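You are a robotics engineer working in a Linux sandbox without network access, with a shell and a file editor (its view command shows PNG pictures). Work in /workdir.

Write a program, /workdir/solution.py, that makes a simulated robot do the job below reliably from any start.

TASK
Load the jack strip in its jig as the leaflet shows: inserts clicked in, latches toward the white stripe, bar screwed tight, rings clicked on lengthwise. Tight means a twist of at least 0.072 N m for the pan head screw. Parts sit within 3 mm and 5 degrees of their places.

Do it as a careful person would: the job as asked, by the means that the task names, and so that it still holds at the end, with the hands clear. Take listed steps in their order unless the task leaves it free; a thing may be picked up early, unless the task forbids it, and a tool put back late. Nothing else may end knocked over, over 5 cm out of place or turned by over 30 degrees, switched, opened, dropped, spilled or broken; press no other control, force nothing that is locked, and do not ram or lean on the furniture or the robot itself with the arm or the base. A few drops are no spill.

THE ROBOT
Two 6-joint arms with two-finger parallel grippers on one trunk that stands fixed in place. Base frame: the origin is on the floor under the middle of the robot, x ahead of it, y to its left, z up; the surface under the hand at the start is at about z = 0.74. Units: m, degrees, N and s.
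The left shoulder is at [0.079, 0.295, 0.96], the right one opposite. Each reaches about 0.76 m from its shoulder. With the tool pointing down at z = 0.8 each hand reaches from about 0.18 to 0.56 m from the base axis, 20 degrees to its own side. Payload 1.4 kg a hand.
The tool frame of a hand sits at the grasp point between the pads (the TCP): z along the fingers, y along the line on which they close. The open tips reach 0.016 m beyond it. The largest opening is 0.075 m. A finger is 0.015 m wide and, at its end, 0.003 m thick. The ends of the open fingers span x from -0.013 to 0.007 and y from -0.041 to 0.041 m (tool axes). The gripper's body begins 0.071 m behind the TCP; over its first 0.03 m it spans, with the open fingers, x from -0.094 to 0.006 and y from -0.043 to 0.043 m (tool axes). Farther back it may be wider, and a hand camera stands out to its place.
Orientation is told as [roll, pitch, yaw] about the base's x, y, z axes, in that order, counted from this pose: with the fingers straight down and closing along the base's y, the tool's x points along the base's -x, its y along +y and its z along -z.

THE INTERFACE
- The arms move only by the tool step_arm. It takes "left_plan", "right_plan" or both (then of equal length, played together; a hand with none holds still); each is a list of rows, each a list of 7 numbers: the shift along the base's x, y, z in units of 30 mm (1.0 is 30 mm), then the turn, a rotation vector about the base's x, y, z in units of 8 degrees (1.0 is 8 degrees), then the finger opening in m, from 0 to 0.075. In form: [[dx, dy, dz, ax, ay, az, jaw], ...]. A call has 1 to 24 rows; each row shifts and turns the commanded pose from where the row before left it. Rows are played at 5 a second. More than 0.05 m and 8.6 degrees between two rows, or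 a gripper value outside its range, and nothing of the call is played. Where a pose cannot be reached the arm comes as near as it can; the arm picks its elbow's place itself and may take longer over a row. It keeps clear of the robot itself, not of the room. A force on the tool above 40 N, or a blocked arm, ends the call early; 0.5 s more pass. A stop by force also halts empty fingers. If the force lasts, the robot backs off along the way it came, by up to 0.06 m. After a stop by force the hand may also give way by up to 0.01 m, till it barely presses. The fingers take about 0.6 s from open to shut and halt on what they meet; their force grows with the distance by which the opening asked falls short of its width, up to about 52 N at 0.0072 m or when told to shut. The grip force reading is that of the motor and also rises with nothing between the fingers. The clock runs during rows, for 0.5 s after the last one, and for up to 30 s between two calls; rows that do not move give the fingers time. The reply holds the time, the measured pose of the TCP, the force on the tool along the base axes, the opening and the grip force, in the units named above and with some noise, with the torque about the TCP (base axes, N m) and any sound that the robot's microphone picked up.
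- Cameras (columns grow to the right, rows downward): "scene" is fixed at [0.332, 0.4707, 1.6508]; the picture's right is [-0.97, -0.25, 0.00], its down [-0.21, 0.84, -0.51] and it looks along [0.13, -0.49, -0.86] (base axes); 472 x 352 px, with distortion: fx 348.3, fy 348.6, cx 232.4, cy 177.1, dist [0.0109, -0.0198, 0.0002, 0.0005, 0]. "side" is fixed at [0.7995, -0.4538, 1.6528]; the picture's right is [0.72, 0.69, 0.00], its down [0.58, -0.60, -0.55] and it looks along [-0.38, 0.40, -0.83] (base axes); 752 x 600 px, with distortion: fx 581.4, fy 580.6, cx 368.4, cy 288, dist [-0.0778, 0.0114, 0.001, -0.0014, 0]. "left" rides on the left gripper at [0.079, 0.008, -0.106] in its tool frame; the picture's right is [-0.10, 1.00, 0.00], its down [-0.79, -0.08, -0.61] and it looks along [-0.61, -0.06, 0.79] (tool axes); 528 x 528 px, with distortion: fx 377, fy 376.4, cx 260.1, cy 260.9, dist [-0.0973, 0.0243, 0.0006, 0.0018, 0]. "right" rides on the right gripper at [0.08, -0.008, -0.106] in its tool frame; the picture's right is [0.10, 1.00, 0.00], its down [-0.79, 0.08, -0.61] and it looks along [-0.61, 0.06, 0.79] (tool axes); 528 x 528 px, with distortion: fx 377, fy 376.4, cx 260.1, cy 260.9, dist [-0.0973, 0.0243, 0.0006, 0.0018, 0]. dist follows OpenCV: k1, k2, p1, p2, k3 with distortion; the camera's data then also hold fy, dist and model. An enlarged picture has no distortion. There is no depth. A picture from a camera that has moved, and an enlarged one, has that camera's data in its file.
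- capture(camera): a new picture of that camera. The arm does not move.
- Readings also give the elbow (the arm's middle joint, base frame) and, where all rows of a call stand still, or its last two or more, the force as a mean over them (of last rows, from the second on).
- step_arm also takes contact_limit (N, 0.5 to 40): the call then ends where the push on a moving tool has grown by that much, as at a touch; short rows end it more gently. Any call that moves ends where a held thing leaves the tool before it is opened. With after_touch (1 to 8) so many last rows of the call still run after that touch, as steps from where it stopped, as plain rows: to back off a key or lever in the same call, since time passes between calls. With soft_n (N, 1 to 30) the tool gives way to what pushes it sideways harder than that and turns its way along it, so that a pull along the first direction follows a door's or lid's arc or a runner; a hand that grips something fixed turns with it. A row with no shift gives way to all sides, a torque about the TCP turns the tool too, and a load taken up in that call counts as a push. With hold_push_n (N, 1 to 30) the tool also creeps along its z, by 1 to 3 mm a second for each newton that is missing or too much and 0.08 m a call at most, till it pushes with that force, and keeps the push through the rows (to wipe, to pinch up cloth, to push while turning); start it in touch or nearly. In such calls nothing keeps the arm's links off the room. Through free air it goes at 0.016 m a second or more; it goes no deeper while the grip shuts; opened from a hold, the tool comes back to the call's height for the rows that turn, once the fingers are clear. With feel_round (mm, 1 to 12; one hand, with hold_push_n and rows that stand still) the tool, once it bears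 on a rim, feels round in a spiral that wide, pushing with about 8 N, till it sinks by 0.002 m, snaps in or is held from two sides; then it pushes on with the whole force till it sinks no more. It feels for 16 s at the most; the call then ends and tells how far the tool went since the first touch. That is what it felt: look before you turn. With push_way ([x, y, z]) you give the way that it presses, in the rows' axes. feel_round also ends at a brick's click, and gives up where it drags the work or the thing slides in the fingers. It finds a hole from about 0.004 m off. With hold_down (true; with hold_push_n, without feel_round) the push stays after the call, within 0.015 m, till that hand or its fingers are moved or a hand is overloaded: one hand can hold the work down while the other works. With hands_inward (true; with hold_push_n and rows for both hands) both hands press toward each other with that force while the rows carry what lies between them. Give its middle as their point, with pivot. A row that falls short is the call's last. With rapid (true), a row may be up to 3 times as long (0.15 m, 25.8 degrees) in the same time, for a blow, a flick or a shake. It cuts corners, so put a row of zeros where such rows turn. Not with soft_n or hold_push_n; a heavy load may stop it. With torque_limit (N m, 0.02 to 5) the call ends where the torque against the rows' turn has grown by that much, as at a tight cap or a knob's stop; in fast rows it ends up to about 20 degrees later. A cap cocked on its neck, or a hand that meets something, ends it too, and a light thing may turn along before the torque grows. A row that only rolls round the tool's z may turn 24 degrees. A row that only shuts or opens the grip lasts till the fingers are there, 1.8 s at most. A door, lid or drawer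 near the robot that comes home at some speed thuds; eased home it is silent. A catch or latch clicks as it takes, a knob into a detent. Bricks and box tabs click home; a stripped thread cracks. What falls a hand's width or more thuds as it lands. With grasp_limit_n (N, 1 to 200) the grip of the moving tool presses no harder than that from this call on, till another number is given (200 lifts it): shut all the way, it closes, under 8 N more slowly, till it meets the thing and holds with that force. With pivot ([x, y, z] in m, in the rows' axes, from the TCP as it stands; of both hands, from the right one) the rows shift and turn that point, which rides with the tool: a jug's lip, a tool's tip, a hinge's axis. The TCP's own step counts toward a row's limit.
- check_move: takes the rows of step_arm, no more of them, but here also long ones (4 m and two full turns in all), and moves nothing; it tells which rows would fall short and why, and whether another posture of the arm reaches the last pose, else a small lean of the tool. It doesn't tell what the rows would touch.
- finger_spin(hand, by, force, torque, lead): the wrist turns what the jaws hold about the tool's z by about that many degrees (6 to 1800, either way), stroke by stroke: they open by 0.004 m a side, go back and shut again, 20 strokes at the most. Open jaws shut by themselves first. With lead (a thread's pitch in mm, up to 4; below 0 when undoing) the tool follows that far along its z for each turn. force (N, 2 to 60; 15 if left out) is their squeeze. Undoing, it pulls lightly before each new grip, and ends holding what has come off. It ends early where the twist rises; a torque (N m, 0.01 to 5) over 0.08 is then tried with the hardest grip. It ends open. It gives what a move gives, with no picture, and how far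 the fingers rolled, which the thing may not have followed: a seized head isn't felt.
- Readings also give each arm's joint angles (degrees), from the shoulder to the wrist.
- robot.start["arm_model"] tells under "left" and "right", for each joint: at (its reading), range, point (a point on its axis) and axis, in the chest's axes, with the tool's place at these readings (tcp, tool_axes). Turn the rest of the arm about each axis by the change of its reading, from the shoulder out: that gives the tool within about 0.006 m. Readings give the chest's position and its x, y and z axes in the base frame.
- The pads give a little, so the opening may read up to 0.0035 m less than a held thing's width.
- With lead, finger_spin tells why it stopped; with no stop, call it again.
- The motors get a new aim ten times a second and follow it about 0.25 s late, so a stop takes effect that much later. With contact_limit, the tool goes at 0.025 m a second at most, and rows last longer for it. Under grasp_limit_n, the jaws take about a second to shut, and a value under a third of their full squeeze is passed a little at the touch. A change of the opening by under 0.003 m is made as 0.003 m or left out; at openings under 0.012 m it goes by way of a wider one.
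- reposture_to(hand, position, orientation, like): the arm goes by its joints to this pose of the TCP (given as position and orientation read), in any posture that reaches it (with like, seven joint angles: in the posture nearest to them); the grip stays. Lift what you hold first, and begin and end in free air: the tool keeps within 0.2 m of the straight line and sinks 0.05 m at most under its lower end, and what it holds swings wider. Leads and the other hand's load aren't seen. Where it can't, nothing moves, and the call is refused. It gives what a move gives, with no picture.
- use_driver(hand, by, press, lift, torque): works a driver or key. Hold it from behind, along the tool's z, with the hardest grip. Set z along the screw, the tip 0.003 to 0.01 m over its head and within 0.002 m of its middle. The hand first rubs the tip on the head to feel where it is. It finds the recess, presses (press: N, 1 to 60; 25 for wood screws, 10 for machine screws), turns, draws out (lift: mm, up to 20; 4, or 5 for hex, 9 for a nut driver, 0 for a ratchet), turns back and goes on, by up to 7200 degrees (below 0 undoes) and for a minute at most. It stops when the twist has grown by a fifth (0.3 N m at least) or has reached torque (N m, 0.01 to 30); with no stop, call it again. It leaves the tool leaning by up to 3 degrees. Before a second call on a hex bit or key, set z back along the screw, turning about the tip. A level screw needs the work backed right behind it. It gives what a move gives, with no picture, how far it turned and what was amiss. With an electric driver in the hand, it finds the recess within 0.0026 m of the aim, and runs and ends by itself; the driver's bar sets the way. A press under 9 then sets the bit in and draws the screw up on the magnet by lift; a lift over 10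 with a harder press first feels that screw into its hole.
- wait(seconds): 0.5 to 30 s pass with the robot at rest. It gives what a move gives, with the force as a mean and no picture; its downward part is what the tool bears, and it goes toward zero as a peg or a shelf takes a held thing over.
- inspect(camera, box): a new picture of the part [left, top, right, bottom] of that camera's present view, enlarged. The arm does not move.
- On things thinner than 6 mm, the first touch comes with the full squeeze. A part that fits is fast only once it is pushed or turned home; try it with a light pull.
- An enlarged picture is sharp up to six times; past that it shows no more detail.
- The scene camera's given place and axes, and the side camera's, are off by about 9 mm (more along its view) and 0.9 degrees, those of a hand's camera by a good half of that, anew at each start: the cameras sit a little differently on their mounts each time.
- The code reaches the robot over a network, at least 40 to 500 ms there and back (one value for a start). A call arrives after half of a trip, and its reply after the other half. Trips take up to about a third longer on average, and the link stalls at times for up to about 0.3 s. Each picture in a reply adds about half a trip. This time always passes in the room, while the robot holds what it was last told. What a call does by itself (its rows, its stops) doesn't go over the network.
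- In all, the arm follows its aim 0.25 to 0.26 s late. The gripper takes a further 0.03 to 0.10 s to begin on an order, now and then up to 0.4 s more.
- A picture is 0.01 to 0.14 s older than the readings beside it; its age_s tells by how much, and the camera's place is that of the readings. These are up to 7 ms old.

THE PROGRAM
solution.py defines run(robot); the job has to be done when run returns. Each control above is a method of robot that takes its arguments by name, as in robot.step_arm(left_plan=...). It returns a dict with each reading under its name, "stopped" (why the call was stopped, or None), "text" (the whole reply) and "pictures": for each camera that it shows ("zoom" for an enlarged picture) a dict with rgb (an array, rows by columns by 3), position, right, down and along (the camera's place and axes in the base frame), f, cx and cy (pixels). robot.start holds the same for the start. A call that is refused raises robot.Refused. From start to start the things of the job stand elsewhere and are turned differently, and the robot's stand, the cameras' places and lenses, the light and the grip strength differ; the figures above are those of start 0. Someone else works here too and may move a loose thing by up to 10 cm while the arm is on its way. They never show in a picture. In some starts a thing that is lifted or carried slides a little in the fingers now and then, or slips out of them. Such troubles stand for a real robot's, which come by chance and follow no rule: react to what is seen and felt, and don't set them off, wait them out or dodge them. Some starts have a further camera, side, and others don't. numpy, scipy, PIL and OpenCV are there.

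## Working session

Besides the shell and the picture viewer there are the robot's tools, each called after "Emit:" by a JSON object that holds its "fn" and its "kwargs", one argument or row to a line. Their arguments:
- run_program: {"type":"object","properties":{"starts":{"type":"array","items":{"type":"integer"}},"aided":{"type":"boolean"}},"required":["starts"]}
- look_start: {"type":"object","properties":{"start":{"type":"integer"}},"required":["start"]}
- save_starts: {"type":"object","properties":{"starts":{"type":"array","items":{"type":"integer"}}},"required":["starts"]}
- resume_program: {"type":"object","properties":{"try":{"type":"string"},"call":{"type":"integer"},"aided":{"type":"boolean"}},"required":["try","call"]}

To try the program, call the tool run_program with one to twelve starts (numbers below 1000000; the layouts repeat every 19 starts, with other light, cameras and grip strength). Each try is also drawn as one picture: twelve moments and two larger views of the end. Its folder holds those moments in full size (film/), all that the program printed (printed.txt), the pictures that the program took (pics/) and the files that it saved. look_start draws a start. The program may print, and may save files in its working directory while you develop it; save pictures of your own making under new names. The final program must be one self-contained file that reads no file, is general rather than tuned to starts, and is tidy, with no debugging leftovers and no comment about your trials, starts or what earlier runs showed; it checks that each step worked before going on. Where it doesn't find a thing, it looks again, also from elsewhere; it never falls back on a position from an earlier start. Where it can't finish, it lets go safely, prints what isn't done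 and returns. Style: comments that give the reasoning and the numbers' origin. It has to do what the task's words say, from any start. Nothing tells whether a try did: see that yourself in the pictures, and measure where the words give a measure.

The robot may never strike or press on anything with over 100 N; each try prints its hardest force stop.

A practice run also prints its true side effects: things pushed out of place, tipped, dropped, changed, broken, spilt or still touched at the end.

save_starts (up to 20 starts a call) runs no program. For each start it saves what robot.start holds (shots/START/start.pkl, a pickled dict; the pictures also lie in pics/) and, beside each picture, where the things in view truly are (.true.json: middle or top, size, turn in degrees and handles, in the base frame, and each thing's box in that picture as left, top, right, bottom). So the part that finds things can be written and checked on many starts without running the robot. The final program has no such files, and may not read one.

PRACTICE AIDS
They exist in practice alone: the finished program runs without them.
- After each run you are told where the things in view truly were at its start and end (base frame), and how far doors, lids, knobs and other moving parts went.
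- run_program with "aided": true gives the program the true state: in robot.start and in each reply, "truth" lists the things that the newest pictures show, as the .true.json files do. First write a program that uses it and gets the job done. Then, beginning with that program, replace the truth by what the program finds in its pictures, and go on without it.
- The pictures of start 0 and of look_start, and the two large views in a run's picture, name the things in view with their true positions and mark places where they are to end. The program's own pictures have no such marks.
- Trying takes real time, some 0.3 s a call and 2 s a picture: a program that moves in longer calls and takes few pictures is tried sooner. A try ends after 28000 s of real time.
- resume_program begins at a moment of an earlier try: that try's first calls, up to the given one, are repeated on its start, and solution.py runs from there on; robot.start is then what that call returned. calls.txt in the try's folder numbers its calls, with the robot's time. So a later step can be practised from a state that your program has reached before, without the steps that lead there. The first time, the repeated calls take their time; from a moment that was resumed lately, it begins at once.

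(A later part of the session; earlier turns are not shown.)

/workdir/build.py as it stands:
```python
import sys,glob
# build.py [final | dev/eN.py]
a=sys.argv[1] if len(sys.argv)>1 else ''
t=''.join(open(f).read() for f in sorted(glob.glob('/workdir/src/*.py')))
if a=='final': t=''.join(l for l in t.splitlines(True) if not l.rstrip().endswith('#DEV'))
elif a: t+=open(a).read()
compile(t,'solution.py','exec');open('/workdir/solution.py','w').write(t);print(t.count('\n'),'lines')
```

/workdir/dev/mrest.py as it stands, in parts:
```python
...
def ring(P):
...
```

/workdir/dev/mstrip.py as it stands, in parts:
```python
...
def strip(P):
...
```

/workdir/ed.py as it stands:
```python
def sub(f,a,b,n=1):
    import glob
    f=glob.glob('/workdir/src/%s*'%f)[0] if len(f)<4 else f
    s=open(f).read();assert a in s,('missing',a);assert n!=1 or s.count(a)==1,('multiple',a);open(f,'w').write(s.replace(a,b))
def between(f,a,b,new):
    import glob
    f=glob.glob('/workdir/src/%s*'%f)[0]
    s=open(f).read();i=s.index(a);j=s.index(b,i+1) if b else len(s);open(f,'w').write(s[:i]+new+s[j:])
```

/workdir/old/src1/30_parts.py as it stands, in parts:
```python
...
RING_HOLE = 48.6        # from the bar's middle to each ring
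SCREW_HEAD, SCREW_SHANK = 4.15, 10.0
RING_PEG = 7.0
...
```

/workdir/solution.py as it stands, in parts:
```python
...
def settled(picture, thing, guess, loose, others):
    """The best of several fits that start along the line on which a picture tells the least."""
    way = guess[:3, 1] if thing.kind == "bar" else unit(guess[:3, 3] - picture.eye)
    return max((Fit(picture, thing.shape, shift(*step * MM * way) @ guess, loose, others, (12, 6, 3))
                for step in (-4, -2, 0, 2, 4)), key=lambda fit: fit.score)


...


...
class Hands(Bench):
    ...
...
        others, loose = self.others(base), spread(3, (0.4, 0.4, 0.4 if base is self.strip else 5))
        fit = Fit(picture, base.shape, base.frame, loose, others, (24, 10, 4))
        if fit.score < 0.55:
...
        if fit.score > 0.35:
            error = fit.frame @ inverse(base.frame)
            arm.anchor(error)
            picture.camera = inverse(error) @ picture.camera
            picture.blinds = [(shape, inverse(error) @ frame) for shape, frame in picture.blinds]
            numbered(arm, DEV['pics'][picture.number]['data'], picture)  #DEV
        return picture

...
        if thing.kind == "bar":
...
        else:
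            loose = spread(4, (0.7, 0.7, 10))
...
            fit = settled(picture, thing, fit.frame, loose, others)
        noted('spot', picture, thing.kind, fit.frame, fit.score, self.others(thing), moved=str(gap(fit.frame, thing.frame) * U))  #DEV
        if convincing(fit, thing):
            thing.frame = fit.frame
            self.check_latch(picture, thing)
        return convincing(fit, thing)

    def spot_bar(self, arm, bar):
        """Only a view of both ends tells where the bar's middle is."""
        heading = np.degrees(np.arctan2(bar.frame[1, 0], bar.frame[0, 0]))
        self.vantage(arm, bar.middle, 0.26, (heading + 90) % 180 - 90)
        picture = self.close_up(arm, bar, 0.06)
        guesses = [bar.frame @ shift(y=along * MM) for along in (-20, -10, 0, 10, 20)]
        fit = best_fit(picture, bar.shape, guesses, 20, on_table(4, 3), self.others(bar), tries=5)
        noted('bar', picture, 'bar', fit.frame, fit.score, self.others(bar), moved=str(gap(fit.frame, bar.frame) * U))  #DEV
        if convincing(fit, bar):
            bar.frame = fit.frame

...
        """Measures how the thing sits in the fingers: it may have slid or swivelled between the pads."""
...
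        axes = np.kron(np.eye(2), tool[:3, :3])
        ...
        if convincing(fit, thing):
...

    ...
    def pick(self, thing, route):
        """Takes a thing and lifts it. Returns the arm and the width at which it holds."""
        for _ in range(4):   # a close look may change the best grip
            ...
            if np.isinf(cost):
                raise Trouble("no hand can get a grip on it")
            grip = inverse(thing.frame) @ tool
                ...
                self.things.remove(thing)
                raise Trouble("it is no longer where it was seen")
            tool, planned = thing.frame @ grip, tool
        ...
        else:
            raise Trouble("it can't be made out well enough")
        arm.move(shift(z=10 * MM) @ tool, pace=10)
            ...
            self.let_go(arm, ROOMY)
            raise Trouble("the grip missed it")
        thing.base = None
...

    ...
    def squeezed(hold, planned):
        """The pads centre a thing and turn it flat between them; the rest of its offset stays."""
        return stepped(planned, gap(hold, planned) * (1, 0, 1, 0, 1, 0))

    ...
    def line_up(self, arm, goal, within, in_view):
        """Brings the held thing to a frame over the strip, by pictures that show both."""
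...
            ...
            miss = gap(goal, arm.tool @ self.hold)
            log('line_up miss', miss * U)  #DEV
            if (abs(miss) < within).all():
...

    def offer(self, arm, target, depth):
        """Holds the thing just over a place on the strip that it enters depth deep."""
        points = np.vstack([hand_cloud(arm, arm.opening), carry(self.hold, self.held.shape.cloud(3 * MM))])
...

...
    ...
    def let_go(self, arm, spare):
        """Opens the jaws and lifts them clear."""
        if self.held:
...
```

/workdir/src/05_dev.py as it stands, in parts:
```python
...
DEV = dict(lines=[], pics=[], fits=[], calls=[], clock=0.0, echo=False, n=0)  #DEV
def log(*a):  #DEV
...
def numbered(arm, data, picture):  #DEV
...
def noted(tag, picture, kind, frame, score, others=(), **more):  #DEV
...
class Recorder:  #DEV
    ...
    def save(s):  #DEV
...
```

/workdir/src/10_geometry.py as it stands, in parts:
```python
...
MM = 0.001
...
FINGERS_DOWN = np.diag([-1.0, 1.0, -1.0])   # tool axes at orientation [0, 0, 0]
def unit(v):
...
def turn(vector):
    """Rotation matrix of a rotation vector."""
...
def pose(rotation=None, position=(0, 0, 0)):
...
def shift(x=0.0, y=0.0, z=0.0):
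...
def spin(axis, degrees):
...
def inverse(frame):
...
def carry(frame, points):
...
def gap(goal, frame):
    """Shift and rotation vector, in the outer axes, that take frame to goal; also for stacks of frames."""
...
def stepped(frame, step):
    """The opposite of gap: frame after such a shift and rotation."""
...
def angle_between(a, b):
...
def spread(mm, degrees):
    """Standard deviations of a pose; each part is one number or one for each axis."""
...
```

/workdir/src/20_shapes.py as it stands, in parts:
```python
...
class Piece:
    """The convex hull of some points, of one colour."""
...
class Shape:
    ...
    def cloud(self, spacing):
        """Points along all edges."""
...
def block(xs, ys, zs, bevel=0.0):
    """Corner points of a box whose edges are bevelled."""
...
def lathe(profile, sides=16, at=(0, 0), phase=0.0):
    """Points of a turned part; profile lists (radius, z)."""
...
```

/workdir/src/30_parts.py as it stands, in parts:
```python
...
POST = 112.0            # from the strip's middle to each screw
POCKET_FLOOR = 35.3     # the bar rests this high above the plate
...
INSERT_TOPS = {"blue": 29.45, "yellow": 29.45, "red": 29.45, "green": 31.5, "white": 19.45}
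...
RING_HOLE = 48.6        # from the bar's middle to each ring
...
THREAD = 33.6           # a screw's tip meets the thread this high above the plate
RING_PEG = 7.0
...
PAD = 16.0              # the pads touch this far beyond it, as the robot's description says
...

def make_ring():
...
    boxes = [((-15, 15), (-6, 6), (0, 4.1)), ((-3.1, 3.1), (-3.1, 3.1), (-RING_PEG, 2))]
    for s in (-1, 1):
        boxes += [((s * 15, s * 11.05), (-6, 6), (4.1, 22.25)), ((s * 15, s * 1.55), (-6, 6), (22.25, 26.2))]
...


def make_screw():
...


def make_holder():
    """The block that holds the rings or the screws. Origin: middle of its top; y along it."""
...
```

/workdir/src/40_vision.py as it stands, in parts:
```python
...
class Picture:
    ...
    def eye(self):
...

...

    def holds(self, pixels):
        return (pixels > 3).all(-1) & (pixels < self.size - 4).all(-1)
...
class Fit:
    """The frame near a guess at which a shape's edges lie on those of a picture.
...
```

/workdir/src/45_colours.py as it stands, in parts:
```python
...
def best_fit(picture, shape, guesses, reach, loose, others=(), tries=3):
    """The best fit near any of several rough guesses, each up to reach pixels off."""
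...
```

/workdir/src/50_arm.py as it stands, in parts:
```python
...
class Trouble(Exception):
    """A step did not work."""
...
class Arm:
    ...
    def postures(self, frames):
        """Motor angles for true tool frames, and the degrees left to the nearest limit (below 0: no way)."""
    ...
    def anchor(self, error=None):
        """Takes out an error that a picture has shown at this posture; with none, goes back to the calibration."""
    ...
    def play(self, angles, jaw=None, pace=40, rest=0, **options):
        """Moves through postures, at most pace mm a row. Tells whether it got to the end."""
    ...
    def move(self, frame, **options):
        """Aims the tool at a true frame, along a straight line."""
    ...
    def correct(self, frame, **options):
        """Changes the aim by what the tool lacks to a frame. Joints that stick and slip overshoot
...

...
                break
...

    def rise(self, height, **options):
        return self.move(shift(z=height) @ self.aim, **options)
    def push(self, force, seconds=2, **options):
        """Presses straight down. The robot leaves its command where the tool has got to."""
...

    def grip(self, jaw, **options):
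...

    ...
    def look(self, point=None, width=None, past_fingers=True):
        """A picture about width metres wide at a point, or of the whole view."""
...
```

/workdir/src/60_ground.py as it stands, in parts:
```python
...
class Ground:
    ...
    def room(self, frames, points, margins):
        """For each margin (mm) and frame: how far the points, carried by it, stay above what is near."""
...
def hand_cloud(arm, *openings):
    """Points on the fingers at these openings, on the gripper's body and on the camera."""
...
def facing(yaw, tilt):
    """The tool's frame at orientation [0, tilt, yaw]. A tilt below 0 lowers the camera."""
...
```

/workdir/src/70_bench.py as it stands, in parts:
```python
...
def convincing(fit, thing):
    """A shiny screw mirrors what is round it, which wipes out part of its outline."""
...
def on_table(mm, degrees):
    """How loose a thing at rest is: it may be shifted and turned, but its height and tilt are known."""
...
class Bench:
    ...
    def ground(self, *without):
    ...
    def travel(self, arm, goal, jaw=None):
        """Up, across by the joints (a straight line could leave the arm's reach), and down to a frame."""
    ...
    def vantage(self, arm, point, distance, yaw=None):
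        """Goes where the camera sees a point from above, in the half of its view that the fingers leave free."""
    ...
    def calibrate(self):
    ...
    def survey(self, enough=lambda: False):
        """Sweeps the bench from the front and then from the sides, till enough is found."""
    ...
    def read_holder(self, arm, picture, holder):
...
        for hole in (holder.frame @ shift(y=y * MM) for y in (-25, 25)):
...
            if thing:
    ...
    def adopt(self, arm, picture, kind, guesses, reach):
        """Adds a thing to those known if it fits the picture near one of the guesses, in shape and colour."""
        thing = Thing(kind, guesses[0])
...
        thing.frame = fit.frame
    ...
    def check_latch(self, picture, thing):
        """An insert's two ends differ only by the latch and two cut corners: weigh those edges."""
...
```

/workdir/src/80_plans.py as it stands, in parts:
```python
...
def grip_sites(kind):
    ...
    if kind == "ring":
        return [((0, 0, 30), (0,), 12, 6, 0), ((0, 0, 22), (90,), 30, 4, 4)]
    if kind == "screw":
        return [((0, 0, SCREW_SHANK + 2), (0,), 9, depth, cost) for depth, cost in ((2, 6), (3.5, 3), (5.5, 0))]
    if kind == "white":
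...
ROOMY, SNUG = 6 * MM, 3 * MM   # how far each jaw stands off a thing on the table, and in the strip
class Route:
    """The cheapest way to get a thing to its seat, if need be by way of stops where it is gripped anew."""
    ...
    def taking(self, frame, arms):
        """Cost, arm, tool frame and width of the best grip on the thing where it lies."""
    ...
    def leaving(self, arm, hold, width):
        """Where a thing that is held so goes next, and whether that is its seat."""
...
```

```bash
cd /workdir && cat > /tmp/ed1.py <<'E'
import sys; sys.path.insert(0,'/workdir')
from ed import *
sub('30','SCREW_HEAD, SCREW_SHANK = 4.15, 10.0','SCREW_HEAD, SCREW_SHANK = 4.15, 9.9\nTHREAD = 33.6           # a screw\'s tip meets the thread this high above the plate')
between('30','def make_ring():','def make_holder():','''def make_ring():
    """Origin: tip of the peg; x along the ring."""
    boxes = [((-15, 15), (-6, 6), (0, 4.1)), ((-3.1, 3.1), (-3.1, 3.1), (-RING_PEG, 2))]
    for s in (-1, 1):
        boxes += [((s * 15, s * 11.05), (-6, 6), (4.1, 22.25)), ((s * 15, s * 1.55), (-6, 6), (22.25, 26.2))]
    return Shape([Piece(block(*box, 0.93) + RING_PEG * Z, "orange") for box in boxes])


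def make_screw():
    """Origin: the tip."""
    neck, top = SCREW_SHANK, SCREW_SHANK + SCREW_HEAD
    return Shape([Piece(lathe([(4.5, neck), (4.5, top - 1.1), (3.5, top)], 20), "shiny"),
                  Piece(lathe([(2.87, neck + 1), (2.87, top + 0.01)], 20), "recess"),
                  Piece(lathe([(2.45, 1), (2.45, neck + 1)]), "shiny"),
                  Piece(lathe([(1.75, 0), (2.1, 1)]), "shiny")])


''')
sub('70','''        """A holder has two holes, 50 mm apart. Rings sit flat on it, screws stand 4.35 mm proud."""''','''        """A holder has two holes, 50 mm apart. Rings sit flat on it, screws stand 5.5 mm deep."""''')
sub('70','''            thing = (self.adopt(arm, picture, "ring", [hole @ spin(Z, yaw) for yaw in (0, 90)], 4 * MM)
                     or self.adopt(arm, picture, "screw", [hole @ shift(z=4.35 * MM)], 4 * MM))''','''            rings = [hole @ spin(Z, yaw) @ shift(z=-RING_PEG * MM) for yaw in (0, 90)]
            thing = (self.adopt(arm, picture, "ring", rings, 4 * MM)
                     or self.adopt(arm, picture, "screw", [hole @ shift(z=-5.5 * MM)], 4 * MM))''')
sub('80','[((0, 0, 23), (0,), 12, 6, 0), ((0, 0, 15), (90,), 30, 4, 4)]','[((0, 0, 30), (0,), 12, 6, 0), ((0, 0, 22), (90,), 30, 4, 4)]')
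sub('80','((0, 0, 2), (0,), 9, depth, cost)','((0, 0, SCREW_SHANK + 2), (0,), 9, depth, cost)')
sub('50','''    def grip(self, jaw, **options):
        self.move(self.aim, jaw=jaw, **options)''','''    def grip(self, jaw, **options):
        """Works the jaws. Aiming at where the tool is keeps it from creeping on meanwhile."""
        self.move(self.tool, jaw=jaw, **options)''')
E
python3 /tmp/ed1.py
cat > src/85_hands.py <<'E'
# ---------------------------------------------------------------------------
# Handling: picking up, lining up, setting down
# ---------------------------------------------------------------------------

HOVER = 25 * MM   # the hand takes its close looks from this far above


def settled(picture, thing, guess, loose, others):
    """The best of several fits that start along the line on which a picture tells the least."""
    way = guess[:3, 1] if thing.kind == "bar" else unit(guess[:3, 3] - picture.eye)
    return max((Fit(picture, thing.shape, shift(*step * MM * way) @ guess, loose, others, (12, 6, 3))
                for step in (-4, -2, 0, 2, 4)), key=lambda fit: fit.score)


def leaning(picture, thing, guess, degrees, loose, others):
    """The best fit of a thing that may lean any way by some degrees and be 4 mm off."""
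    steps = np.radians(np.linspace(-degrees, degrees, 5))
    guesses = [guess @ pose(turn([about_x, about_y, 0])) for about_x in steps for about_y in steps]
    return best_fit(picture, thing.shape, guesses, picture.span(guess[:3, 3], 4 * MM), loose, others, tries=5)


def lean(frame):
    return angle_between(frame[:3, 2], Z)


class Hands(Bench):
    # --- close looks

    def close_up(self, arm, thing, extra):
        if thing is self.held:
            thing.frame = arm.tool @ self.hold
        return arm.look(thing.middle, np.ptp(thing.shape.points, axis=0).max() + extra)

    def tie(self, arm, thing, base):
        """Ties the arm to a fixed base by a picture of what is round a thing. Returns that picture."""
        picture = self.close_up(arm, thing, 0.06 if base is self.strip else 0.12)
        others, loose = self.others(base), spread(3, (0.4, 0.4, 0.4 if base is self.strip else 5))
        fit = Fit(picture, base.shape, base.frame, loose, others, (24, 10, 4))
        if fit.score < 0.55:
            wider = best_fit(picture, base.shape, [base.frame], picture.span(thing.middle, 8 * MM), loose, others)
            fit = max(fit, wider, key=lambda fit: fit.score)
        noted('tie', picture, base.kind, fit.frame, fit.score, others, moved=str(gap(fit.frame @ inverse(base.frame) @ thing.frame, thing.frame)[:3] * 1e3))  #DEV
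        if fit.score > 0.35:
            error = fit.frame @ inverse(base.frame)
            arm.anchor(error)
            picture.camera = inverse(error) @ picture.camera
            picture.blinds = [(shape, inverse(error) @ frame) for shape, frame in picture.blinds]
            numbered(arm, DEV['pics'][picture.number]['data'], picture)  #DEV
        return picture

    def spot(self, arm, thing):
        """Measures anew a thing that should be near where it is known to be. Tells whether it is."""
        others = self.others(thing)
        # Something larger that the thing sits in tells the distance better than the thing itself.
        picture = self.tie(arm, thing, thing.base) if thing.base else self.close_up(arm, thing, 0.06)
        if thing.kind == "bar":
            fit = settled(picture, thing, thing.frame, spread((3, 3, 1), (1, 1, 1)), others)
        elif thing.kind == "screw" and thing.base:
            picture = self.close_up(arm, thing, 0.01)
            fit = leaning(picture, thing, thing.frame, 12, spread((0.4, 0.4, 1), (8, 8, 1)), others)
        elif thing.base:
            fit = Fit(picture, thing.shape, thing.frame, spread((1, 1, 2), 3), others, (16, 8, 4))
        else:
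            loose = spread(4, (0.7, 0.7, 10))
            fit = best_fit(picture, thing.shape, [thing.frame], picture.span(thing.middle, 15 * MM), loose, others)
            fit = settled(picture, thing, fit.frame, loose, others)
        noted('spot', picture, thing.kind, fit.frame, fit.score, self.others(thing), moved=str(gap(fit.frame, thing.frame) * U))  #DEV
        if convincing(fit, thing):
            thing.frame = fit.frame
            self.check_latch(picture, thing)
        return convincing(fit, thing)

    def spot_bar(self, arm, bar):
        """Only a view of both ends tells where the bar's middle is."""
        heading = np.degrees(np.arctan2(bar.frame[1, 0], bar.frame[0, 0]))
        self.vantage(arm, bar.middle, 0.26, (heading + 90) % 180 - 90)
        picture = self.close_up(arm, bar, 0.06)
        guesses = [bar.frame @ shift(y=along * MM) for along in (-20, -10, 0, 10, 20)]
        fit = best_fit(picture, bar.shape, guesses, 20, on_table(4, 3), self.others(bar), tries=5)
        noted('bar', picture, 'bar', fit.frame, fit.score, self.others(bar), moved=str(gap(fit.frame, bar.frame) * U))  #DEV
        if convincing(fit, bar):
            bar.frame = fit.frame

    def see_held(self, arm, picture=None):
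        """Measures how the thing sits in the fingers: it may have slid or swivelled between the pads."""
        thing, others = self.held, self.others(self.held)
        if picture is None or thing.kind == "screw":
            picture = self.close_up(arm, thing, 0.02)
        tool = picture.camera @ inverse(arm.mount)
        axes = np.kron(np.eye(2), tool[:3, :3])
        loose = axes @ np.diag(spread((2, 0.7, 2), 6 if thing.kind == "screw" else (2, 5, 2)) ** 2) @ axes.T
        fit = settled(picture, thing, tool @ self.hold, loose, others)
        if fit.score < 0.5 and thing.kind != "bar":
            fit = max(fit, leaning(picture, thing, tool @ self.hold, 14, loose, others), key=lambda fit: fit.score)
        noted('held', picture, thing.kind, fit.frame, fit.score, others, moved=str(gap(inverse(tool) @ fit.frame, self.hold) * U), at=str((inverse(tool) @ fit.frame)[:3, 3] * 1e3))  #DEV
        if convincing(fit, thing):
            hold = inverse(tool) @ fit.frame
            if thing.kind == "screw":   # a turn about its own axis means nothing
                hold = hold @ spin(Z, np.degrees(gap(self.hold, hold)[3:] @ hold[:3, 2]))
            self.hold = hold
        return convincing(fit, thing)

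    # --- picking up

    def pick(self, thing, route):
        """Takes a thing and lifts it. Returns the arm and the width at which it holds."""
        for _ in range(4):   # a close look may change the best grip
            cost, arm, tool, width = route.taking(thing.frame, self.arms)
            log('take', thing.kind, cost, arm.side, width * 1e3, Rotation.from_matrix(tool[:3, :3] @ FINGERS_DOWN).as_euler('xyz', degrees=True).round())  #DEV
            if np.isinf(cost):
                raise Trouble("no hand can get a grip on it")
            grip = inverse(thing.frame) @ tool
            if thing.kind == "bar":
                self.spot_bar(arm, thing)
                tool = thing.frame @ grip
            self.travel(arm, shift(z=HOVER) @ tool, jaw=width + 2 * ROOMY)
            if not self.spot(arm, thing):
                self.things.remove(thing)
                raise Trouble("it is no longer where it was seen")
            tool, planned = thing.frame @ grip, tool
            if np.linalg.norm(gap(tool, planned)[3:]) < 0.3 and arm.postures([tool])[1][0] > 0:
                break
        else:
            raise Trouble("it can't be made out well enough")
        arm.move(shift(z=10 * MM) @ tool, pace=10)
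        arm.correct(tool, pace=5)
        # Jaws that shut 1 mm off its middle tip a screw in its hole by 7 degrees.
        arm.settle(tool, (1.5, 0.4, 1.0) if thing.base else (2.0, 2.0, 1.5))
        log('at grip', gap(arm.tool, tool) * U)  #DEV
        arm.grip(0, rest=2)
        log('gripped', gap(arm.tool, tool) * U)  #DEV
        if not width - 4.5 * MM < arm.opening < width + 2 * MM:   # the pads give by up to 3.5 mm
            self.let_go(arm, ROOMY)
            raise Trouble("the grip missed it")
        thing.base = None
        self.held, self.hold = thing, self.squeezed(inverse(arm.tool) @ thing.frame, inverse(grip))
        arm.move(shift(z=HOVER) @ tool, pace=6)
        self.see_held(arm)
        return arm, width

    @staticmethod
    def squeezed(hold, planned):
        """The pads centre a thing and turn it flat between them; the rest of its offset stays."""
        return stepped(planned, gap(hold, planned) * (1, 0, 1, 0, 1, 0))

    # --- putting down

    def line_up(self, arm, goal, within, in_view):
        """Brings the held thing to a frame over the strip, by pictures that show both."""
        for _ in range(6):
            picture = self.tie(arm, self.held, self.strip)
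            if in_view:
                self.see_held(arm, picture)
            miss = gap(goal, arm.tool @ self.hold)
            log('line_up miss', miss * U)  #DEV
            if (abs(miss) < within).all():
                return True
            arm.correct(goal @ inverse(self.hold), pace=8)
        return False

    def offer(self, arm, target, depth):
        """Holds the thing just over a place on the strip that it enters depth deep."""
        points = np.vstack([hand_cloud(arm, arm.opening), carry(self.hold, self.held.shape.cloud(3 * MM))])
        # The first look is from where even an error of 7 mm would touch nothing.
        high = max(6 * MM - self.ground().room([target @ inverse(self.hold)], points, [7])[0, 0], depth + 10 * MM)
        degrees = 2.5 if self.held.kind == "screw" else 0.8
        self.travel(arm, shift(z=high) @ target @ inverse(self.hold))
        self.line_up(arm, shift(z=high) @ target, spread((1.2, 1.2, 3), degrees), True)
        arm.rise(depth + 4 * MM - high, pace=5)
        self.line_up(arm, shift(z=depth + 4 * MM) @ target, spread((0.8, 0.8, 2), degrees), self.held.kind not in INSERT_TOPS)

    def miss(self, arm, target):
        """How far the held thing is from its place on the strip."""
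        self.tie(arm, self.held, self.strip)
        log('over', gap(arm.tool @ self.hold, target) * U)  #DEV
        return gap(arm.tool @ self.hold, target)

    def set_down(self, arm, target):
        tool = target @ inverse(self.hold)
        self.travel(arm, shift(z=15 * MM) @ tool)
        arm.correct(shift(z=5 * MM) @ tool, pace=10)
        arm.correct(shift(z=-4 * MM) @ tool, pace=3)   # the soft arm presses with about 1.4 N for each millimetre
        self.let_go(arm, ROOMY)

    def let_go(self, arm, spare):
        """Opens the jaws and lifts them clear."""
        if self.held:
            self.held.frame = arm.tool @ self.hold
        self.held = None
        tool = arm.tool
        arm.grip(arm.opening + MM + 2 * spare, rest=2)
        arm.correct(shift(z=4 * MM) @ tool, pace=4)
        arm.correct(shift(z=HOVER) @ tool, pace=8)


E
python3 - <<'E'
import sys; sys.path.insert(0,'/workdir')
from ed import *
sub('40','''    def holds(self, pixels):''','''    def span(self, point, length):
        """How many pixels a length covers at a point."""
        return length * self.f / np.linalg.norm(point - self.eye)

    def holds(self, pixels):''')
sub('70','''        pixels = reach * picture.f / np.linalg.norm(thing.middle - picture.eye)
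        fit = best_fit(picture, thing.shape, guesses, pixels, on_table(4, 15), self.things)''','''        fit = best_fit(picture, thing.shape, guesses, picture.span(thing.middle, reach), on_table(4, 15), self.things)''')
sub('50','''    def rise(self, height, **options):''','''    def settle(self, frame, within):
        """Corrects till the tool is within so many millimetres of a frame, along its own axes."""
        for _ in range(6):
            if (abs(carry(inverse(frame), self.tool[:3, 3])) < np.multiply(within, MM)).all():
                break
            self.correct(frame)

    def rise(self, height, **options):''')
E
cat > dev/e11.py <<'E'
def run(robot):
    robot=Recorder(robot)
    try:
        b=Hands(robot);b.calibrate();b.survey();print(len(b.things),len(DEV['calls']))
        def get(kind,seat,depth):
            t=max((t for t in b.things if t.kind==kind and not t.done),key=lambda t:t.frame[1,3]);t.done=True
            R=Route(b.arms,b.ground(t),kind,seat,[]);a,w=b.pick(t,R);T,fin=R.leaving(a,b.hold,w);b.offer(a,T,depth*MM);return t,a,T
        def end(t,a,T):
            t.base=b.strip;t.frame=T;b.spot(a,t);print(t.kind,'end',(gap(t.frame,T)*U).round(1))
        t,a,T=get('bar',shift(z=POCKET_FLOOR*MM),4);a.rise(-12*MM,pace=2);print('bar',b.miss(a,T)*U);b.let_go(a,ROOMY);end(t,a,T)
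        for k in(1,-1):
            t,a,T=get('screw',shift(0,k*POST*MM,THREAD*MM),4.7);a.rise(-5*MM,pace=2);b.miss(a,T);a.correct(shift(z=-2*MM)@T@inverse(b.hold),pace=2);h=b.miss(a,T);b.see_held(a);print('screw',h*U)
            if h[2]>2*MM: a.push(6,feel_round=3);print(b.miss(a,T)*U)
            b.let_go(a,ROOMY);end(t,a,T)
            a=b.arms[k<0];z=t.frame[2,3]+.0099
            def at(yaw,z): return shift(0,k*POST*MM,z)@facing(yaw,0)@shift(z=-PAD*MM)
            ok=[y for y in range(30,130,5) if a.postures([at(y*k,z)])[1][0]>3];hi,lo=sorted([ok[0]*k,ok[-1]*k])[::-1];print(hi,lo)
            b.travel(a,at(hi,z+.015),jaw=.017);b.tie(a,t,b.strip);a.correct(at(hi,z+.008));stops=0
            for n in range(50):
                zz=max(z-.003,.0385);a.correct(at(hi,zz),pace=3);a.settle(at(hi,zz),(1.5,1,.7));log('stroke',n,gap(a.tool,at(hi,zz))*U)
                a.grip(0,rest=2)
                done=not a.play(a.postures([at(y,zz-.0005) for y in np.linspace(hi,lo,14)[1:]])[0],torque_limit=.15);log('turned',gap(a.tool,at(lo,zz))*U);a.grip(.017,rest=2)
                now=lo+np.degrees(gap(a.tool,at(lo,zz))[5])
                a.play(a.postures([at(y,zz+.001) for y in np.linspace(now,hi,10)[1:]])[0])
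                b.spot(a,t);z=t.frame[2,3]+.0099;t.frame=shift(0,k*POST*MM,z-.0099);print(round(z*1e3,1),end='!'*done+' ');stops+=done
                if stops>3: break
            a.rise(.03)
        for k in(1,-1):
            t,a,T=get('ring',shift(0,k*RING_HOLE*MM,.0393)@spin(Z,90),7);a.rise(-3*MM,pace=2);a.push(28,feel_round=3);print('ring','snap' in a.heard,b.miss(a,T)*U)
            if 'snap' not in a.heard: a.push(30,4);print('snap' in a.heard,b.miss(a,T)*U)
            b.let_go(a,ROOMY);end(t,a,T)
    except Trouble as e: print(e)
    finally: robot.save()
E
python3 build.py dev/e11.py
```

```text
1518 lines
```

Emit:
{"fn": "run_program", "kwargs": {
  "starts": [25,27,29],
  "aided": true
}}

```text
start 25: the program ran to its end; ended at 650 s after 424 calls; force stops 0; side effects: none; picture: runs/014_start25/film.png
truly, at the start (base frame, m): cable support bar middle [0.559, 0.192, 0.746], turned -20.0 degrees; blue data jack middle [0.55, 0.316, 0.755], turned -82.0 degrees; yellow phone jack middle [0.584, -0.161, 0.755], turned -83.0 degrees; white coax coupler middle [0.399, 0.301, 0.757], turned -111.0 degrees; blue data jack middle [0.395, -0.273, 0.755], turned 11.0 degrees; green fiber coupler middle [0.425, -0.336, 0.756], turned -117.0 degrees; red alarm jack middle [0.45, 0.278, 0.755], turned 63.0 degrees; blue data jack middle [0.501, 0.316, 0.755], turned -121.0 degrees; white coax coupler middle [0.663, -0.201, 0.757], turned -53.0 degrees; yellow phone jack middle [0.482, -0.323, 0.755], turned -1.0 degrees; green fiber coupler middle [0.519, -0.217, 0.756], turned -127.0 degrees; pan head screw middle [0.6, 0.36, 0.757], turned -90.0 degrees; orange cable ring middle [0.6, -0.245, 0.762], turned 0.0 degrees; pan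 head screw middle [0.6, 0.31, 0.757], turned -90.0 degrees; orange cable ring middle [0.6, -0.295, 0.762], turned 0.0 degrees; cross screwdriver middle [0.489, -0.413, 0.755], turned -15.0 degrees
truly, at the end (base frame, m): cable support bar middle [0.505, 0.0, 0.81], turned -90.0 degrees; blue data jack middle [0.55, 0.316, 0.755], turned -82.0 degrees; yellow phone jack middle [0.584, -0.161, 0.755], turned -83.0 degrees; white coax coupler middle [0.399, 0.301, 0.757], turned -111.0 degrees; blue data jack middle [0.395, -0.273, 0.755], turned 11.0 degrees; green fiber coupler middle [0.425, -0.336, 0.756], turned -117.0 degrees; red alarm jack middle [0.45, 0.278, 0.755], turned 63.0 degrees; blue data jack middle [0.501, 0.316, 0.755], turned -121.0 degrees; white coax coupler middle [0.663, -0.201, 0.757], turned -53.0 degrees; yellow phone jack middle [0.482, -0.323, 0.755], turned -1.0 degrees; green fiber coupler middle [0.519, -0.217, 0.756], turned -127.0 degrees; pan head screw middle [0.505, 0.112, 0.806], turned 132.0 degrees; orange cable ring middle [0.6, -0.245, 0.762], turned 0.0 degrees; pan head screw middle [0.601, 0.31, 0.757], turned -89.0 degrees; orange cable ring middle [0.6, -0.295, 0.762], turned 0.0 degrees; jack strip middle [0.505, 0.0, 0.784], turned -90.0 degrees
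18 79
bar [ 0.04 -0.42  2.07 -0.39  0.14  0.03]
bar end [ 0.1  0.3 -0.8 -0.7 -0.   0. ]
screw [ 0.05  0.69  3.6   0.34 -0.7  -0.04]
[ 0.83  1.26  2.86 -1.6  -3.88 -1.02]
screw end [-0.2  0.9  0.5  0.8  0.8 -0. ]
95 30
44.1 44.7! 44.8 44.6 44.4 44.3 44.1 44.1 44.0! 43.9 43.8 43.7 43.3 43.2 43.0 42.9 42.9 42.7 42.6 42.4 42.2! 42.0 42.0 42.2! the grip missed it

start 27: the program ran to its end; ended at 636 s after 366 calls; force stops 0; side effects: none; picture: runs/014_start27/film.png
truly, at the start (base frame, m): cable support bar middle [0.528, 0.209, 0.746], turned -7.0 degrees; blue data jack middle [0.366, 0.177, 0.755], turned -77.0 degrees; yellow phone jack middle [0.597, -0.125, 0.755], turned -57.0 degrees; white coax coupler middle [0.533, 0.35, 0.757], turned -103.0 degrees; blue data jack middle [0.355, -0.296, 0.755], turned 16.0 degrees; green fiber coupler middle [0.441, -0.35, 0.756], turned -95.0 degrees; red alarm jack middle [0.548, 0.313, 0.755], turned 88.0 degrees; blue data jack middle [0.358, 0.279, 0.755], turned -91.0 degrees; white coax coupler middle [0.41, -0.109, 0.757], turned -56.0 degrees; yellow phone jack middle [0.509, -0.242, 0.755], turned 4.0 degrees; green fiber coupler middle [0.548, -0.247, 0.756], turned -76.0 degrees; pan head screw middle [0.6, 0.36, 0.757], turned -90.0 degrees; orange cable ring middle [0.6, -0.245, 0.762], turned 0.0 degrees; pan head screw middle [0.6, 0.31, 0.757], turned -90.0 degrees; orange cable ring middle [0.6, -0.295, 0.762], turned 0.0 degrees; cross screwdriver middle [0.675, -0.417, 0.755], turned 8.0 degrees
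truly, at the end (base frame, m): cable support bar middle [0.504, -0.001, 0.81], turned -90.0 degrees; blue data jack middle [0.366, 0.177, 0.755], turned -77.0 degrees; yellow phone jack middle [0.597, -0.125, 0.755], turned -57.0 degrees; white coax coupler middle [0.533, 0.35, 0.757], turned -103.0 degrees; blue data jack middle [0.355, -0.296, 0.755], turned 16.0 degrees; green fiber coupler middle [0.441, -0.35, 0.756], turned -95.0 degrees; red alarm jack middle [0.548, 0.313, 0.755], turned 88.0 degrees; blue data jack middle [0.358, 0.279, 0.755], turned -91.0 degrees; white coax coupler middle [0.41, -0.109, 0.757], turned -56.0 degrees; yellow phone jack middle [0.509, -0.242, 0.755], turned 4.0 degrees; green fiber coupler middle [0.548, -0.247, 0.756], turned -76.0 degrees; pan head screw middle [0.505, 0.111, 0.806], turned -113.0 degrees; orange cable ring middle [0.6, -0.245, 0.762], turned 0.0 degrees; pan head screw middle [0.6, 0.31, 0.757], turned -75.0 degrees; orange cable ring middle [0.6, -0.295, 0.762], turned 0.0 degrees; jack strip middle [0.505, -0.001, 0.784], turned -90.0 degrees
18 86
bar [ 0.35 -0.5  -0.43 -0.61 -0.51 -0.27]
bar end [ 0.4 -0.4 -0.9 -0.7 -0.1 -0.2]
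screw [-0.24 -1.71  2.51 -1.31  0.2   0.2 ]
[-0.42 -3.02  3.98 -3.41  0.04 -1.28]
screw end [-0.7 -1.5  1.  -3.3  2.8  0.4]
95 30
44.9 44.8! 44.7 44.5 44.3 44.0 44.1! 43.9 44.1 43.7 43.5 43.4 43.1 43.0 42.9 42.8 42.8 42.5 42.4! 42.3 42.1 41.9 41.7! the grip missed it

start 29: the program ran to its end; ended at 159 s after 82 calls; force stops 0; side effects: none; picture: runs/014_start29/film.png
truly, at the start (base frame, m): cable support bar middle [0.564, 0.213, 0.746], turned 2.0 degrees; blue data jack middle [0.481, 0.255, 0.755], turned -120.0 degrees; yellow phone jack middle [0.373, -0.193, 0.755], turned -69.0 degrees; white coax coupler middle [0.425, 0.336, 0.757], turned -53.0 degrees; blue data jack middle [0.478, -0.21, 0.755], turned 37.0 degrees; green fiber coupler middle [0.347, -0.276, 0.756], turned -101.0 degrees; red alarm jack middle [0.547, 0.302, 0.755], turned 85.0 degrees; blue data jack middle [0.491, 0.298, 0.755], turned -143.0 degrees; white coax coupler middle [0.42, -0.147, 0.757], turned -73.0 degrees; yellow phone jack middle [0.54, -0.346, 0.755], turned 9.0 degrees; green fiber coupler middle [0.412, -0.313, 0.756], turned -58.0 degrees; pan head screw middle [0.6, 0.36, 0.757], turned -90.0 degrees; orange cable ring middle [0.6, -0.245, 0.762], turned 0.0 degrees; orange cable ring middle [0.6, -0.295, 0.762], turned 0.0 degrees; jack strip middle [0.505, 0.0, 0.784], turned -90.0 degrees
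truly, at the end (base frame, m): cable support bar middle [0.564, 0.213, 0.746], turned 2.0 degrees; blue data jack middle [0.481, 0.255, 0.755], turned -120.0 degrees; yellow phone jack middle [0.373, -0.193, 0.755], turned -69.0 degrees; white coax coupler middle [0.425, 0.336, 0.757], turned -53.0 degrees; blue data jack middle [0.478, -0.21, 0.755], turned 37.0 degrees; green fiber coupler middle [0.347, -0.276, 0.756], turned -101.0 degrees; red alarm jack middle [0.547, 0.302, 0.755], turned 85.0 degrees; blue data jack middle [0.491, 0.298, 0.755], turned -143.0 degrees; white coax coupler middle [0.42, -0.147, 0.757], turned -73.0 degrees; yellow phone jack middle [0.54, -0.346, 0.755], turned 9.0 degrees; green fiber coupler middle [0.412, -0.313, 0.756], turned -58.0 degrees; pan head screw middle [0.6, 0.36, 0.757], turned -90.0 degrees; orange cable ring middle [0.6, -0.245, 0.762], turned 0.0 degrees; pan head screw middle [0.6, 0.31, 0.757], turned -90.0 degrees; orange cable ring middle [0.6, -0.295, 0.762], turned 0.0 degrees; jack strip middle [0.505, 0.0, 0.784], turned -90.0 degrees
18 82
no hand can get a grip on it
```

```bash
cd /workdir/dev && sed -i 's/ s\/ T \\\[\[^\]\]\*\\\]\/\/;//' l.sh; cat l.sh; n=$(grep -m1 "take screw" ../runs/014_start27/log.txt | awk '{print substr($2,2)}'); W=200 ./l.sh 014_start27 $n $((n+62)) | grep -v "fit tie"
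```

```text
#!/bin/bash
# l.sh run from to [grep]
awk -v a=$2 -v b=$3 '{c=substr($2,2)+0} c>=a&&c<=b' /workdir/runs/$1/log.txt | grep -E "${4:-.}" | sed -E "s/'stopped in.*//; s/np.float64//g; s/ +/ /g; s/^ ?[0-9.]+ //" | cut -c1-${W:-220}
c112 fit spot p65 bar [ 0.4 -0.4 34.4 -0.2 1.2 179.8] 0.70 [ 0.35 -0.37 -0.89 -0.74 -0.1 -0.17]
c112 take screw 1.30 left 9.00 [ 0. 5. -106.]
c112 travel left height 68.95
c113 mv l 21 [ 93.1 360.3 27.9] lag [-0.9 -0.1 -1.1 -0.5 -0. 0.3] F [-4.4 0.5 0.9] T [0.0, 0.04, 0.04] jaw 21.30 0.10 
c115 fit spot p68 screw [ 94.4 362. -17.8 0. -3.3 178.8] 0.44 [ 0.07 0.78 0.64 2.13 0.08 -0.05]
c116 mv l 2 [ 94. 360.1 13.4] lag [-0.1 -0.2 -1.1 -0.2 -0.2 -0.2] F [1.8 0.6 1.8] T [-0.08, 0.07, -0.02] jaw 21.30 0.00 
c117 mv l 2 [ 95. 360.2 6.8] lag [ 0.8 -0.3 0.1 -0.2 -0.2 -0. ] F [-12.2 1.4 0.6] T [-0.06, -0.03, -0.03] jaw 21.30 0.10 
c118 mv l 1 [ 93.9 360.9 4.8] lag [ 0.1 0.3 -0.6 -0.2 -0. 0.1] F [9.8 0. 1.5] T [-0.11, 0.02, -0.03] jaw 21.30 0.00 
c119 mv l 1 [ 93.9 360.6 4.4] lag [-0.1 0.3 -0.9 -0.2 0. 0.1] F [-6.6 0.5 0. ] T [-0.06, 0.0, 0.01] jaw 21.30 0.10 
c119 at grip [-0.28 0.23 -0.13 -0.04 0.1 0.13]
c120 TRUE pan head screw [0.6, 0.36, 0.757] -90.00 1
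c120 mv l 3 [ 95.7 361. 4.6] lag [ 1.8 0.5 0.2 -0. -0.6 0. ] F [8.1 0.3 1.5] T [-0.08, -0.03, 0.04] jaw 7.70 59.50 
c120 gripped [ 1.53 0.71 0.04 -0.1 -0.5 0.15]
c121 TRUE pan head screw [0.598, 0.36, 0.778] -90.00 0
c121 mv l 5 [ 93.8 360.1 26.3] lag [-0.4 -0.3 -3.2 -0. 0.1 0. ] F [-2.9 0. -0.6] T [0.04, -0.04, -0.06] jaw 7.70 58.50 
c122 fit held p69 screw [ 93.3 358.7 5.2 -0. -0.3 179.1] 0.53 [ 0.13 0.46 -1.28 -0.63 -1.66 -0.32] [-2.03 0.46 20.99]
c122 leaving [(10.382754929219642)]
c122 travel left height 79.60
c123 TRUE pan head screw [0.521, 0.238, 0.825] 8.00 8
c123 mv l 48 [ 15.1 235.8 72. ] lag [ 13.2 123.2 1.9 9.1 -5. -97.9] F [12.2 -1.5 0.1] T [0.02, 0.07, -0.04] jaw 7.70 58.80 
c124 TRUE pan head screw [0.503, 0.116, 0.823] 106.00 1
c124 mv l 48 [ -1.7 112.4 69.2] lag [-1.9 -0.1 -0.2 0.2 0.2 -0.2] F [0.9 0.6 1.7] T [-0.02, 0.02, -0.03] jaw 7.70 59.30 
c126 fit held p72 screw [ -2.6 114.5 51.5 0.5 0.2 15.6] 0.55 [ 0.64 0.06 -0.99 -0.05 -0.17 -0.51] [-1.38 0.52 20. ]
c126 line_up miss [ 2.6 -2.54 -3.18 -0.51 -0.24 -0.1 ]
c127 TRUE pan head screw [0.504, 0.116, 0.82] 106.00 1
c127 mv l 1 [ 1.2 113.8 68.2] lag [-1.6 0.9 -1.5 0.2 0.1 -0.1] F [-5.8 0.9 0.3] T [0.03, 0.02, 0.0] jaw 7.70 59.40 
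c129 fit held p75 screw [ -1.1 114.1 48. 0.4 -0.1 14.9] 0.54 [-0.09 -0.01 0.12 -0.01 -0.04 0.23] [-1.48 0.51 20.12]
c129 line_up miss [ 1.1 -2.07 0.25 -0.4 0.01 -0.1 ]
c130 TRUE pan head screw [0.506, 0.114, 0.821] 106.00 1
c130 mv l 1 [ 1.9 112.4 68.9] lag [-1.2 0.5 -0.6 0.4 -0.1 -0.1] F [-5.7 2.1 0. ] T [0.03, 0.01, -0.02] jaw 7.70 58.70 
c132 fit held p78 screw [ 0.2 112.8 49. 0.3 -0.3 15.1] 0.54 [ 0.13 0.01 -0.2 0.01 -0.06 -0.07] [-1.34 0.52 19.92]
c132 line_up miss [-0.25 -0.77 -0.68 -0.38 0.23 0.02]
c133 TRUE pan head screw [0.506, 0.114, 0.815] 106.00 1
c133 mv l 2 [ 2.3 112.5 63.3] lag [-0.8 0.3 -0.3 0.4 -0.1 -0.1] F [0.2 1.1 2. ] T [0.03, 0.02, -0.03] jaw 7.70 58.70 
c135 fit held p81 screw [ 0.7 112.8 43.2 0.3 -0.2 14.6] 0.54 [-0.23 -0.02 0.37 -0.04 0.12 0.35] [-1.57 0.51 20.28]
c135 line_up miss [-0.68 -0.78 -0.91 -0.29 0.2 0. ]
c136 TRUE pan head screw [0.506, 0.114, 0.814] 106.00 1
c136 mv l 3 [ 2.1 112.8 61.4] lag [-1.1 0.6 2.7 -0.2 0.1 0. ] F [6.6 0.1 6.6] T [0.09, 0.07, -0.01] jaw 7.70 59.10 
c137 over [ 0.35 0.63 8.24 -0.44 -0.05 0.29]
c138 TRUE pan head screw [0.505, 0.112, 0.809] 116.00 0
c138 mv l 5 [ 1. 110.4 55.2] lag [-2. -1.3 5.2 -1.1 0.1 0.1] F [-0.8 3.6 11. ] T [0.05, 0.18, 0.0] jaw 7.70 59.30 
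c139 over [-0.24 -1.71 2.51 -1.31 0.2 0.2 ]
c140 fit held p86 screw [ -0.5 109.7 37.5 -0.8 1. 14. ] 0.47 [ 0.88 0.23 -1.4 -0.82 -0.39 1.08] [-0.69 0.73 18.89]
c141 TRUE cable support bar [0.505, -0.001, 0.81] -90.00 0
c141 TRUE pan head screw [0.505, 0.111, 0.809] 114.00 3
c141 TRUE jack strip [0.505, -0.001, 0.784] -90.00 0
c141 mv l 11 [ 2.8 114.5 55.8] lag [-0.7 2.7 4.9 -3.2 -0.4 -1. ] F [-6.2 -0.6 6.4] T [0.0, 0.02, 0.01] jaw 7.70 59.10 {'hold_push_n': 6, 'push_way': [0, 0, -1], 'feel_round': 3} ['the left tool went s
c142 over [-0.42 -3.02 3.98 -3.41 0.04 -1.28]
c143 TRUE pan head screw [0.505, 0.111, 0.809] 125.00 0
c143 mv l 3 [ 2.9 111.2 57.3] lag [ 3. -0.6 1.1 -0.7 -0.9 0.8] F [-3.3 -0.2 8. ] T [-0.05, 0.08, -0.04] jaw 20.60 0.10 
c144 mv l 1 [ 3. 111.5 57.8] lag [ 5.1 -0.6 -0.4 -0.7 -0.9 1.1] F [ 4. -2.2 5.7] T [-0.07, 0.1, 0.0] jaw 20.60 0.10 
c145 TRUE pan head screw [0.504, 0.112, 0.809] 126.00 0
c145 mv l 3 [ -5.8 122.3 69.3] lag [ -1.7 10.2 -11.3 2.7 0.5 1.1] F [ 1. -0.7 -2.7] T [-0.07, -0.04, 0.03] jaw 20.70 0.10 
c147 fit spot p91 screw [ -0.7 110.5 34.6 -2.9 3.3 15.4] 0.37 [-0.69 -1.53 1.01 -3.32 2.84 0.38]
c147 travel left height 85.51
c148 mv l 7 [ -2.7 122.5 66.9] lag [-2.8 10.5 -8.6 2.6 0.7 1. ] F [-4.9 1.8 -0.2] T [-0.02, 0.04, 0.0] jaw 16.70 0.00 
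c150 mv l 1 [ 0.7 112.5 66.8] lag [ -2.5 11. -10.1 3.5 0.8 1.3] F [ 5.6 -1.9 -0.5] T [0.04, 0.02, 0.02] jaw 16.70 0.10 
c151 mv l 3 [ -0.2 112.9 58. ] lag [ -3. 11.6 -10.6 3.5 0.8 1.3] F [-1. 1.4 -0.4] T [0.08, 0.0, 0.05] jaw 16.70 0.00 
c151 stroke 0 [-0.22 0.9 0.5 0.24 0.18 0.27]
c152 TRUE cable support bar [0.504, 0.0, 0.81] -90.00 0
c152 TRUE pan head screw [0.505, 0.113, 0.809] 118.00 1
c152 mv l 3 [ 1.9 115.4 55.5] lag [ 2.1 2.5 -2.4 0.6 -0.5 0.6] F [ 3.9 -2.1 8.9] T [0.04, 0.1, -0.1] jaw 7.60 59.40 
c153 TRUE pan head screw [0.505, 0.112, 0.809] 53.00 0
c153 mv l 13 [ 1.7 113.3 55.2] lag [ 1.8 1.3 -1.3 -0.7 -3.3 1.5] F [-5.8 1.1 7.7] T [-0.17, -0.04, 0.08] jaw 7.60 58.90 {'torque_limit': 0.15} 
c153 turned [ 1.72 1.32 -2.29 -0.65 -3.26 1.44]
c154 mv l 3 [ 1.3 117.4 55.5] lag [-0.4 4.1 0.6 -0.3 -2.7 1. ] F [ 5.2 -1.8 14. ] T [0.13, 0.23, -0.06] jaw 17.40 0.00 
c155 mv l 10 [ 0.3 124.6 55. ] lag [ 0.4 12.7 -3.5 3. -0.1 1.2] F [-1.2 4.3 9.7] T [-0.08, 0.11, -0.13] jaw 17.60 0.20 
c157 fit spot p96 screw [ -0. 111. 35. 0.9 -0.3 15.7] 0.43 [ 0.64 0.52 0.43 4.25 -2.96 0.29]
c158 TRUE pan head screw [0.505, 0.111, 0.809] 53.00 0
c158 mv l 5 [ -1.2 123.3 55.8] lag [-1.8 24.1 -4.6 6.2 0.1 1.4] F [-5.8 7.7 11. ] T [0.08, -0.01, -0.01] jaw 17.60 0.30 
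c159 mv l 1 [ -1.3 122.1 55.7] lag [-2.4 33.3 -5.8 8.6 0.2 1.5] F [ 0.1 8.2 14.9] T [0.16, 0.08, -0.05] jaw 17.60 0.40 
c160 mv l 1 [ -1.3 120.8 55.6] lag [-3. 41.2 -7.2 11. 0.6 1.7] F [-4.7 14. 14.5] T [0.09, -0.07, -0.08] jaw 17.60 0.50 
c161 mv l 1 [ -1.8 120.1 55.5] lag [-4.1 48.3 -8.6 13. 0.5 2. ] F [ 4.8 12.6 18.2] T [0.3, 0.13, -0.14] jaw 17.60 0.70 
c162 TRUE pan head screw [0.505, 0.111, 0.809] 52.00 0
c162 mv l 1 [ -0.9 100.9 56. ] lag [-4.2 36.2 -9.6 9.8 1. 1.7] F [ 2. 10.2 13.4] T [0.34, 0.08, -0.02] jaw 17.60 0.10 
c163 mv l 1 [ -0.5 102.2 56.9] lag [-4.4 27.4 -9.7 7.3 1. 1.7] F [6.3 4.6 8.7] T [0.24, 0.17, 0.04] jaw 17.60 0.70 
c164 mv l 1 [ -0. 103.3 57.4] lag [-4.3 19.7 -9.8 5.1 1.1 1.7] F [4.9 0.4 4.1] T [0.08, 0.12, 0.08] jaw 17.60 0.10 
c164 stroke 1 [-0.03 -8.69 -0.55 -2.55 0.23 -0.02]
c165 TRUE cable support bar [0.504, -0.001, 0.811] -90.00 2
c165 TRUE pan head screw [0.503, 0.111, 0.81] 52.00 3
c165 TRUE jack strip [0.504, -0.001, 0.785] -90.00 2
c165 mv l 3 [ -1.8 106.6 56.5] lag [-1.7 3.3 -0.9 0.8 -0.1 -1.7] F [ 1.9 1.9 10.7] T [-0.07, 0.33, -0.56] jaw 11.10 58.80 
c166 TRUE pan head screw [0.505, 0.112, 0.809] 34.00 0
c166 mv l 13 [ 2.7 109.6 56.6] lag [ 3.2 -1.7 0.1 -2.2 -1.8 44.7] F [ 5.7 -2.3 3.2] T [0.06, 0.04, 0.05] jaw 7.70 59.40 {'torque_limit': 0.15} stopped in row 6 (left hand): the torque grew by the amou
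c166 turned [ 2.7 -2.45 -1.37 -1.15 -1.43 44.71]
c167 TRUE pan head screw [0.505, 0.112, 0.809] 27.00 0
c167 mv l 3 [ 4.9 108.9 57.9] lag [ 2.2 -0.7 1.4 -0.2 -0.5 0.5] F [ 1.7 -0.9 0.9] T [-0.04, -0.04, 0.05] jaw 16.70 0.00 
c168 mv l 9 [ -0.4 113.7 57.3] lag [-0.4 1.7 -1.6 0.1 0. -1. ] F [ 5. -1.7 2.4] T [0.05, -0.02, -0.02] jaw 16.70 0.10 
c170 fit spot p99 screw [ -0.1 111.2 34.9 1.2 0.3 -0.1] 0.45 [-0.09 -0.8 -0.13 1.23 0.33 -0.08]
c171 mv l 1 [ -0.7 112.6 56.8] lag [-1.4 2.2 -1.6 0.1 0.3 -0.8] F [ 2.5 -0.8 0.1] T [-0.03, 0.01, -0.02] jaw 16.70 0.00 
c172 mv l 1 [ -0.8 112. 56.3] lag [-1.8 1.9 -2.6 0.4 0.4 -0.7] F [ 4.7 -0.7 0.5] T [-0.03, 0.01, -0.08] jaw 16.80 0.10 
c173 mv l 1 [ -0.3 111.8 56.7] lag [-1.7 1.7 -2.9 0.5 0.4 -0.5] F [-1.8 1.1 -1. ] T [-0.05, -0.01, -0.03] jaw 16.70 0.20 
c174 mv l 1 [ 0.3 112.6 57.5] lag [-1.3 2.4 -2.6 0.4 0.5 -0.5] F [ 6.9 -1.9 -0.8] T [0.02, 0.03, -0.02] jaw 16.70 0.20 
c174 stroke 2 [ 0.31 0.58 -0.26 0.03 0.14 0.2 ]
```

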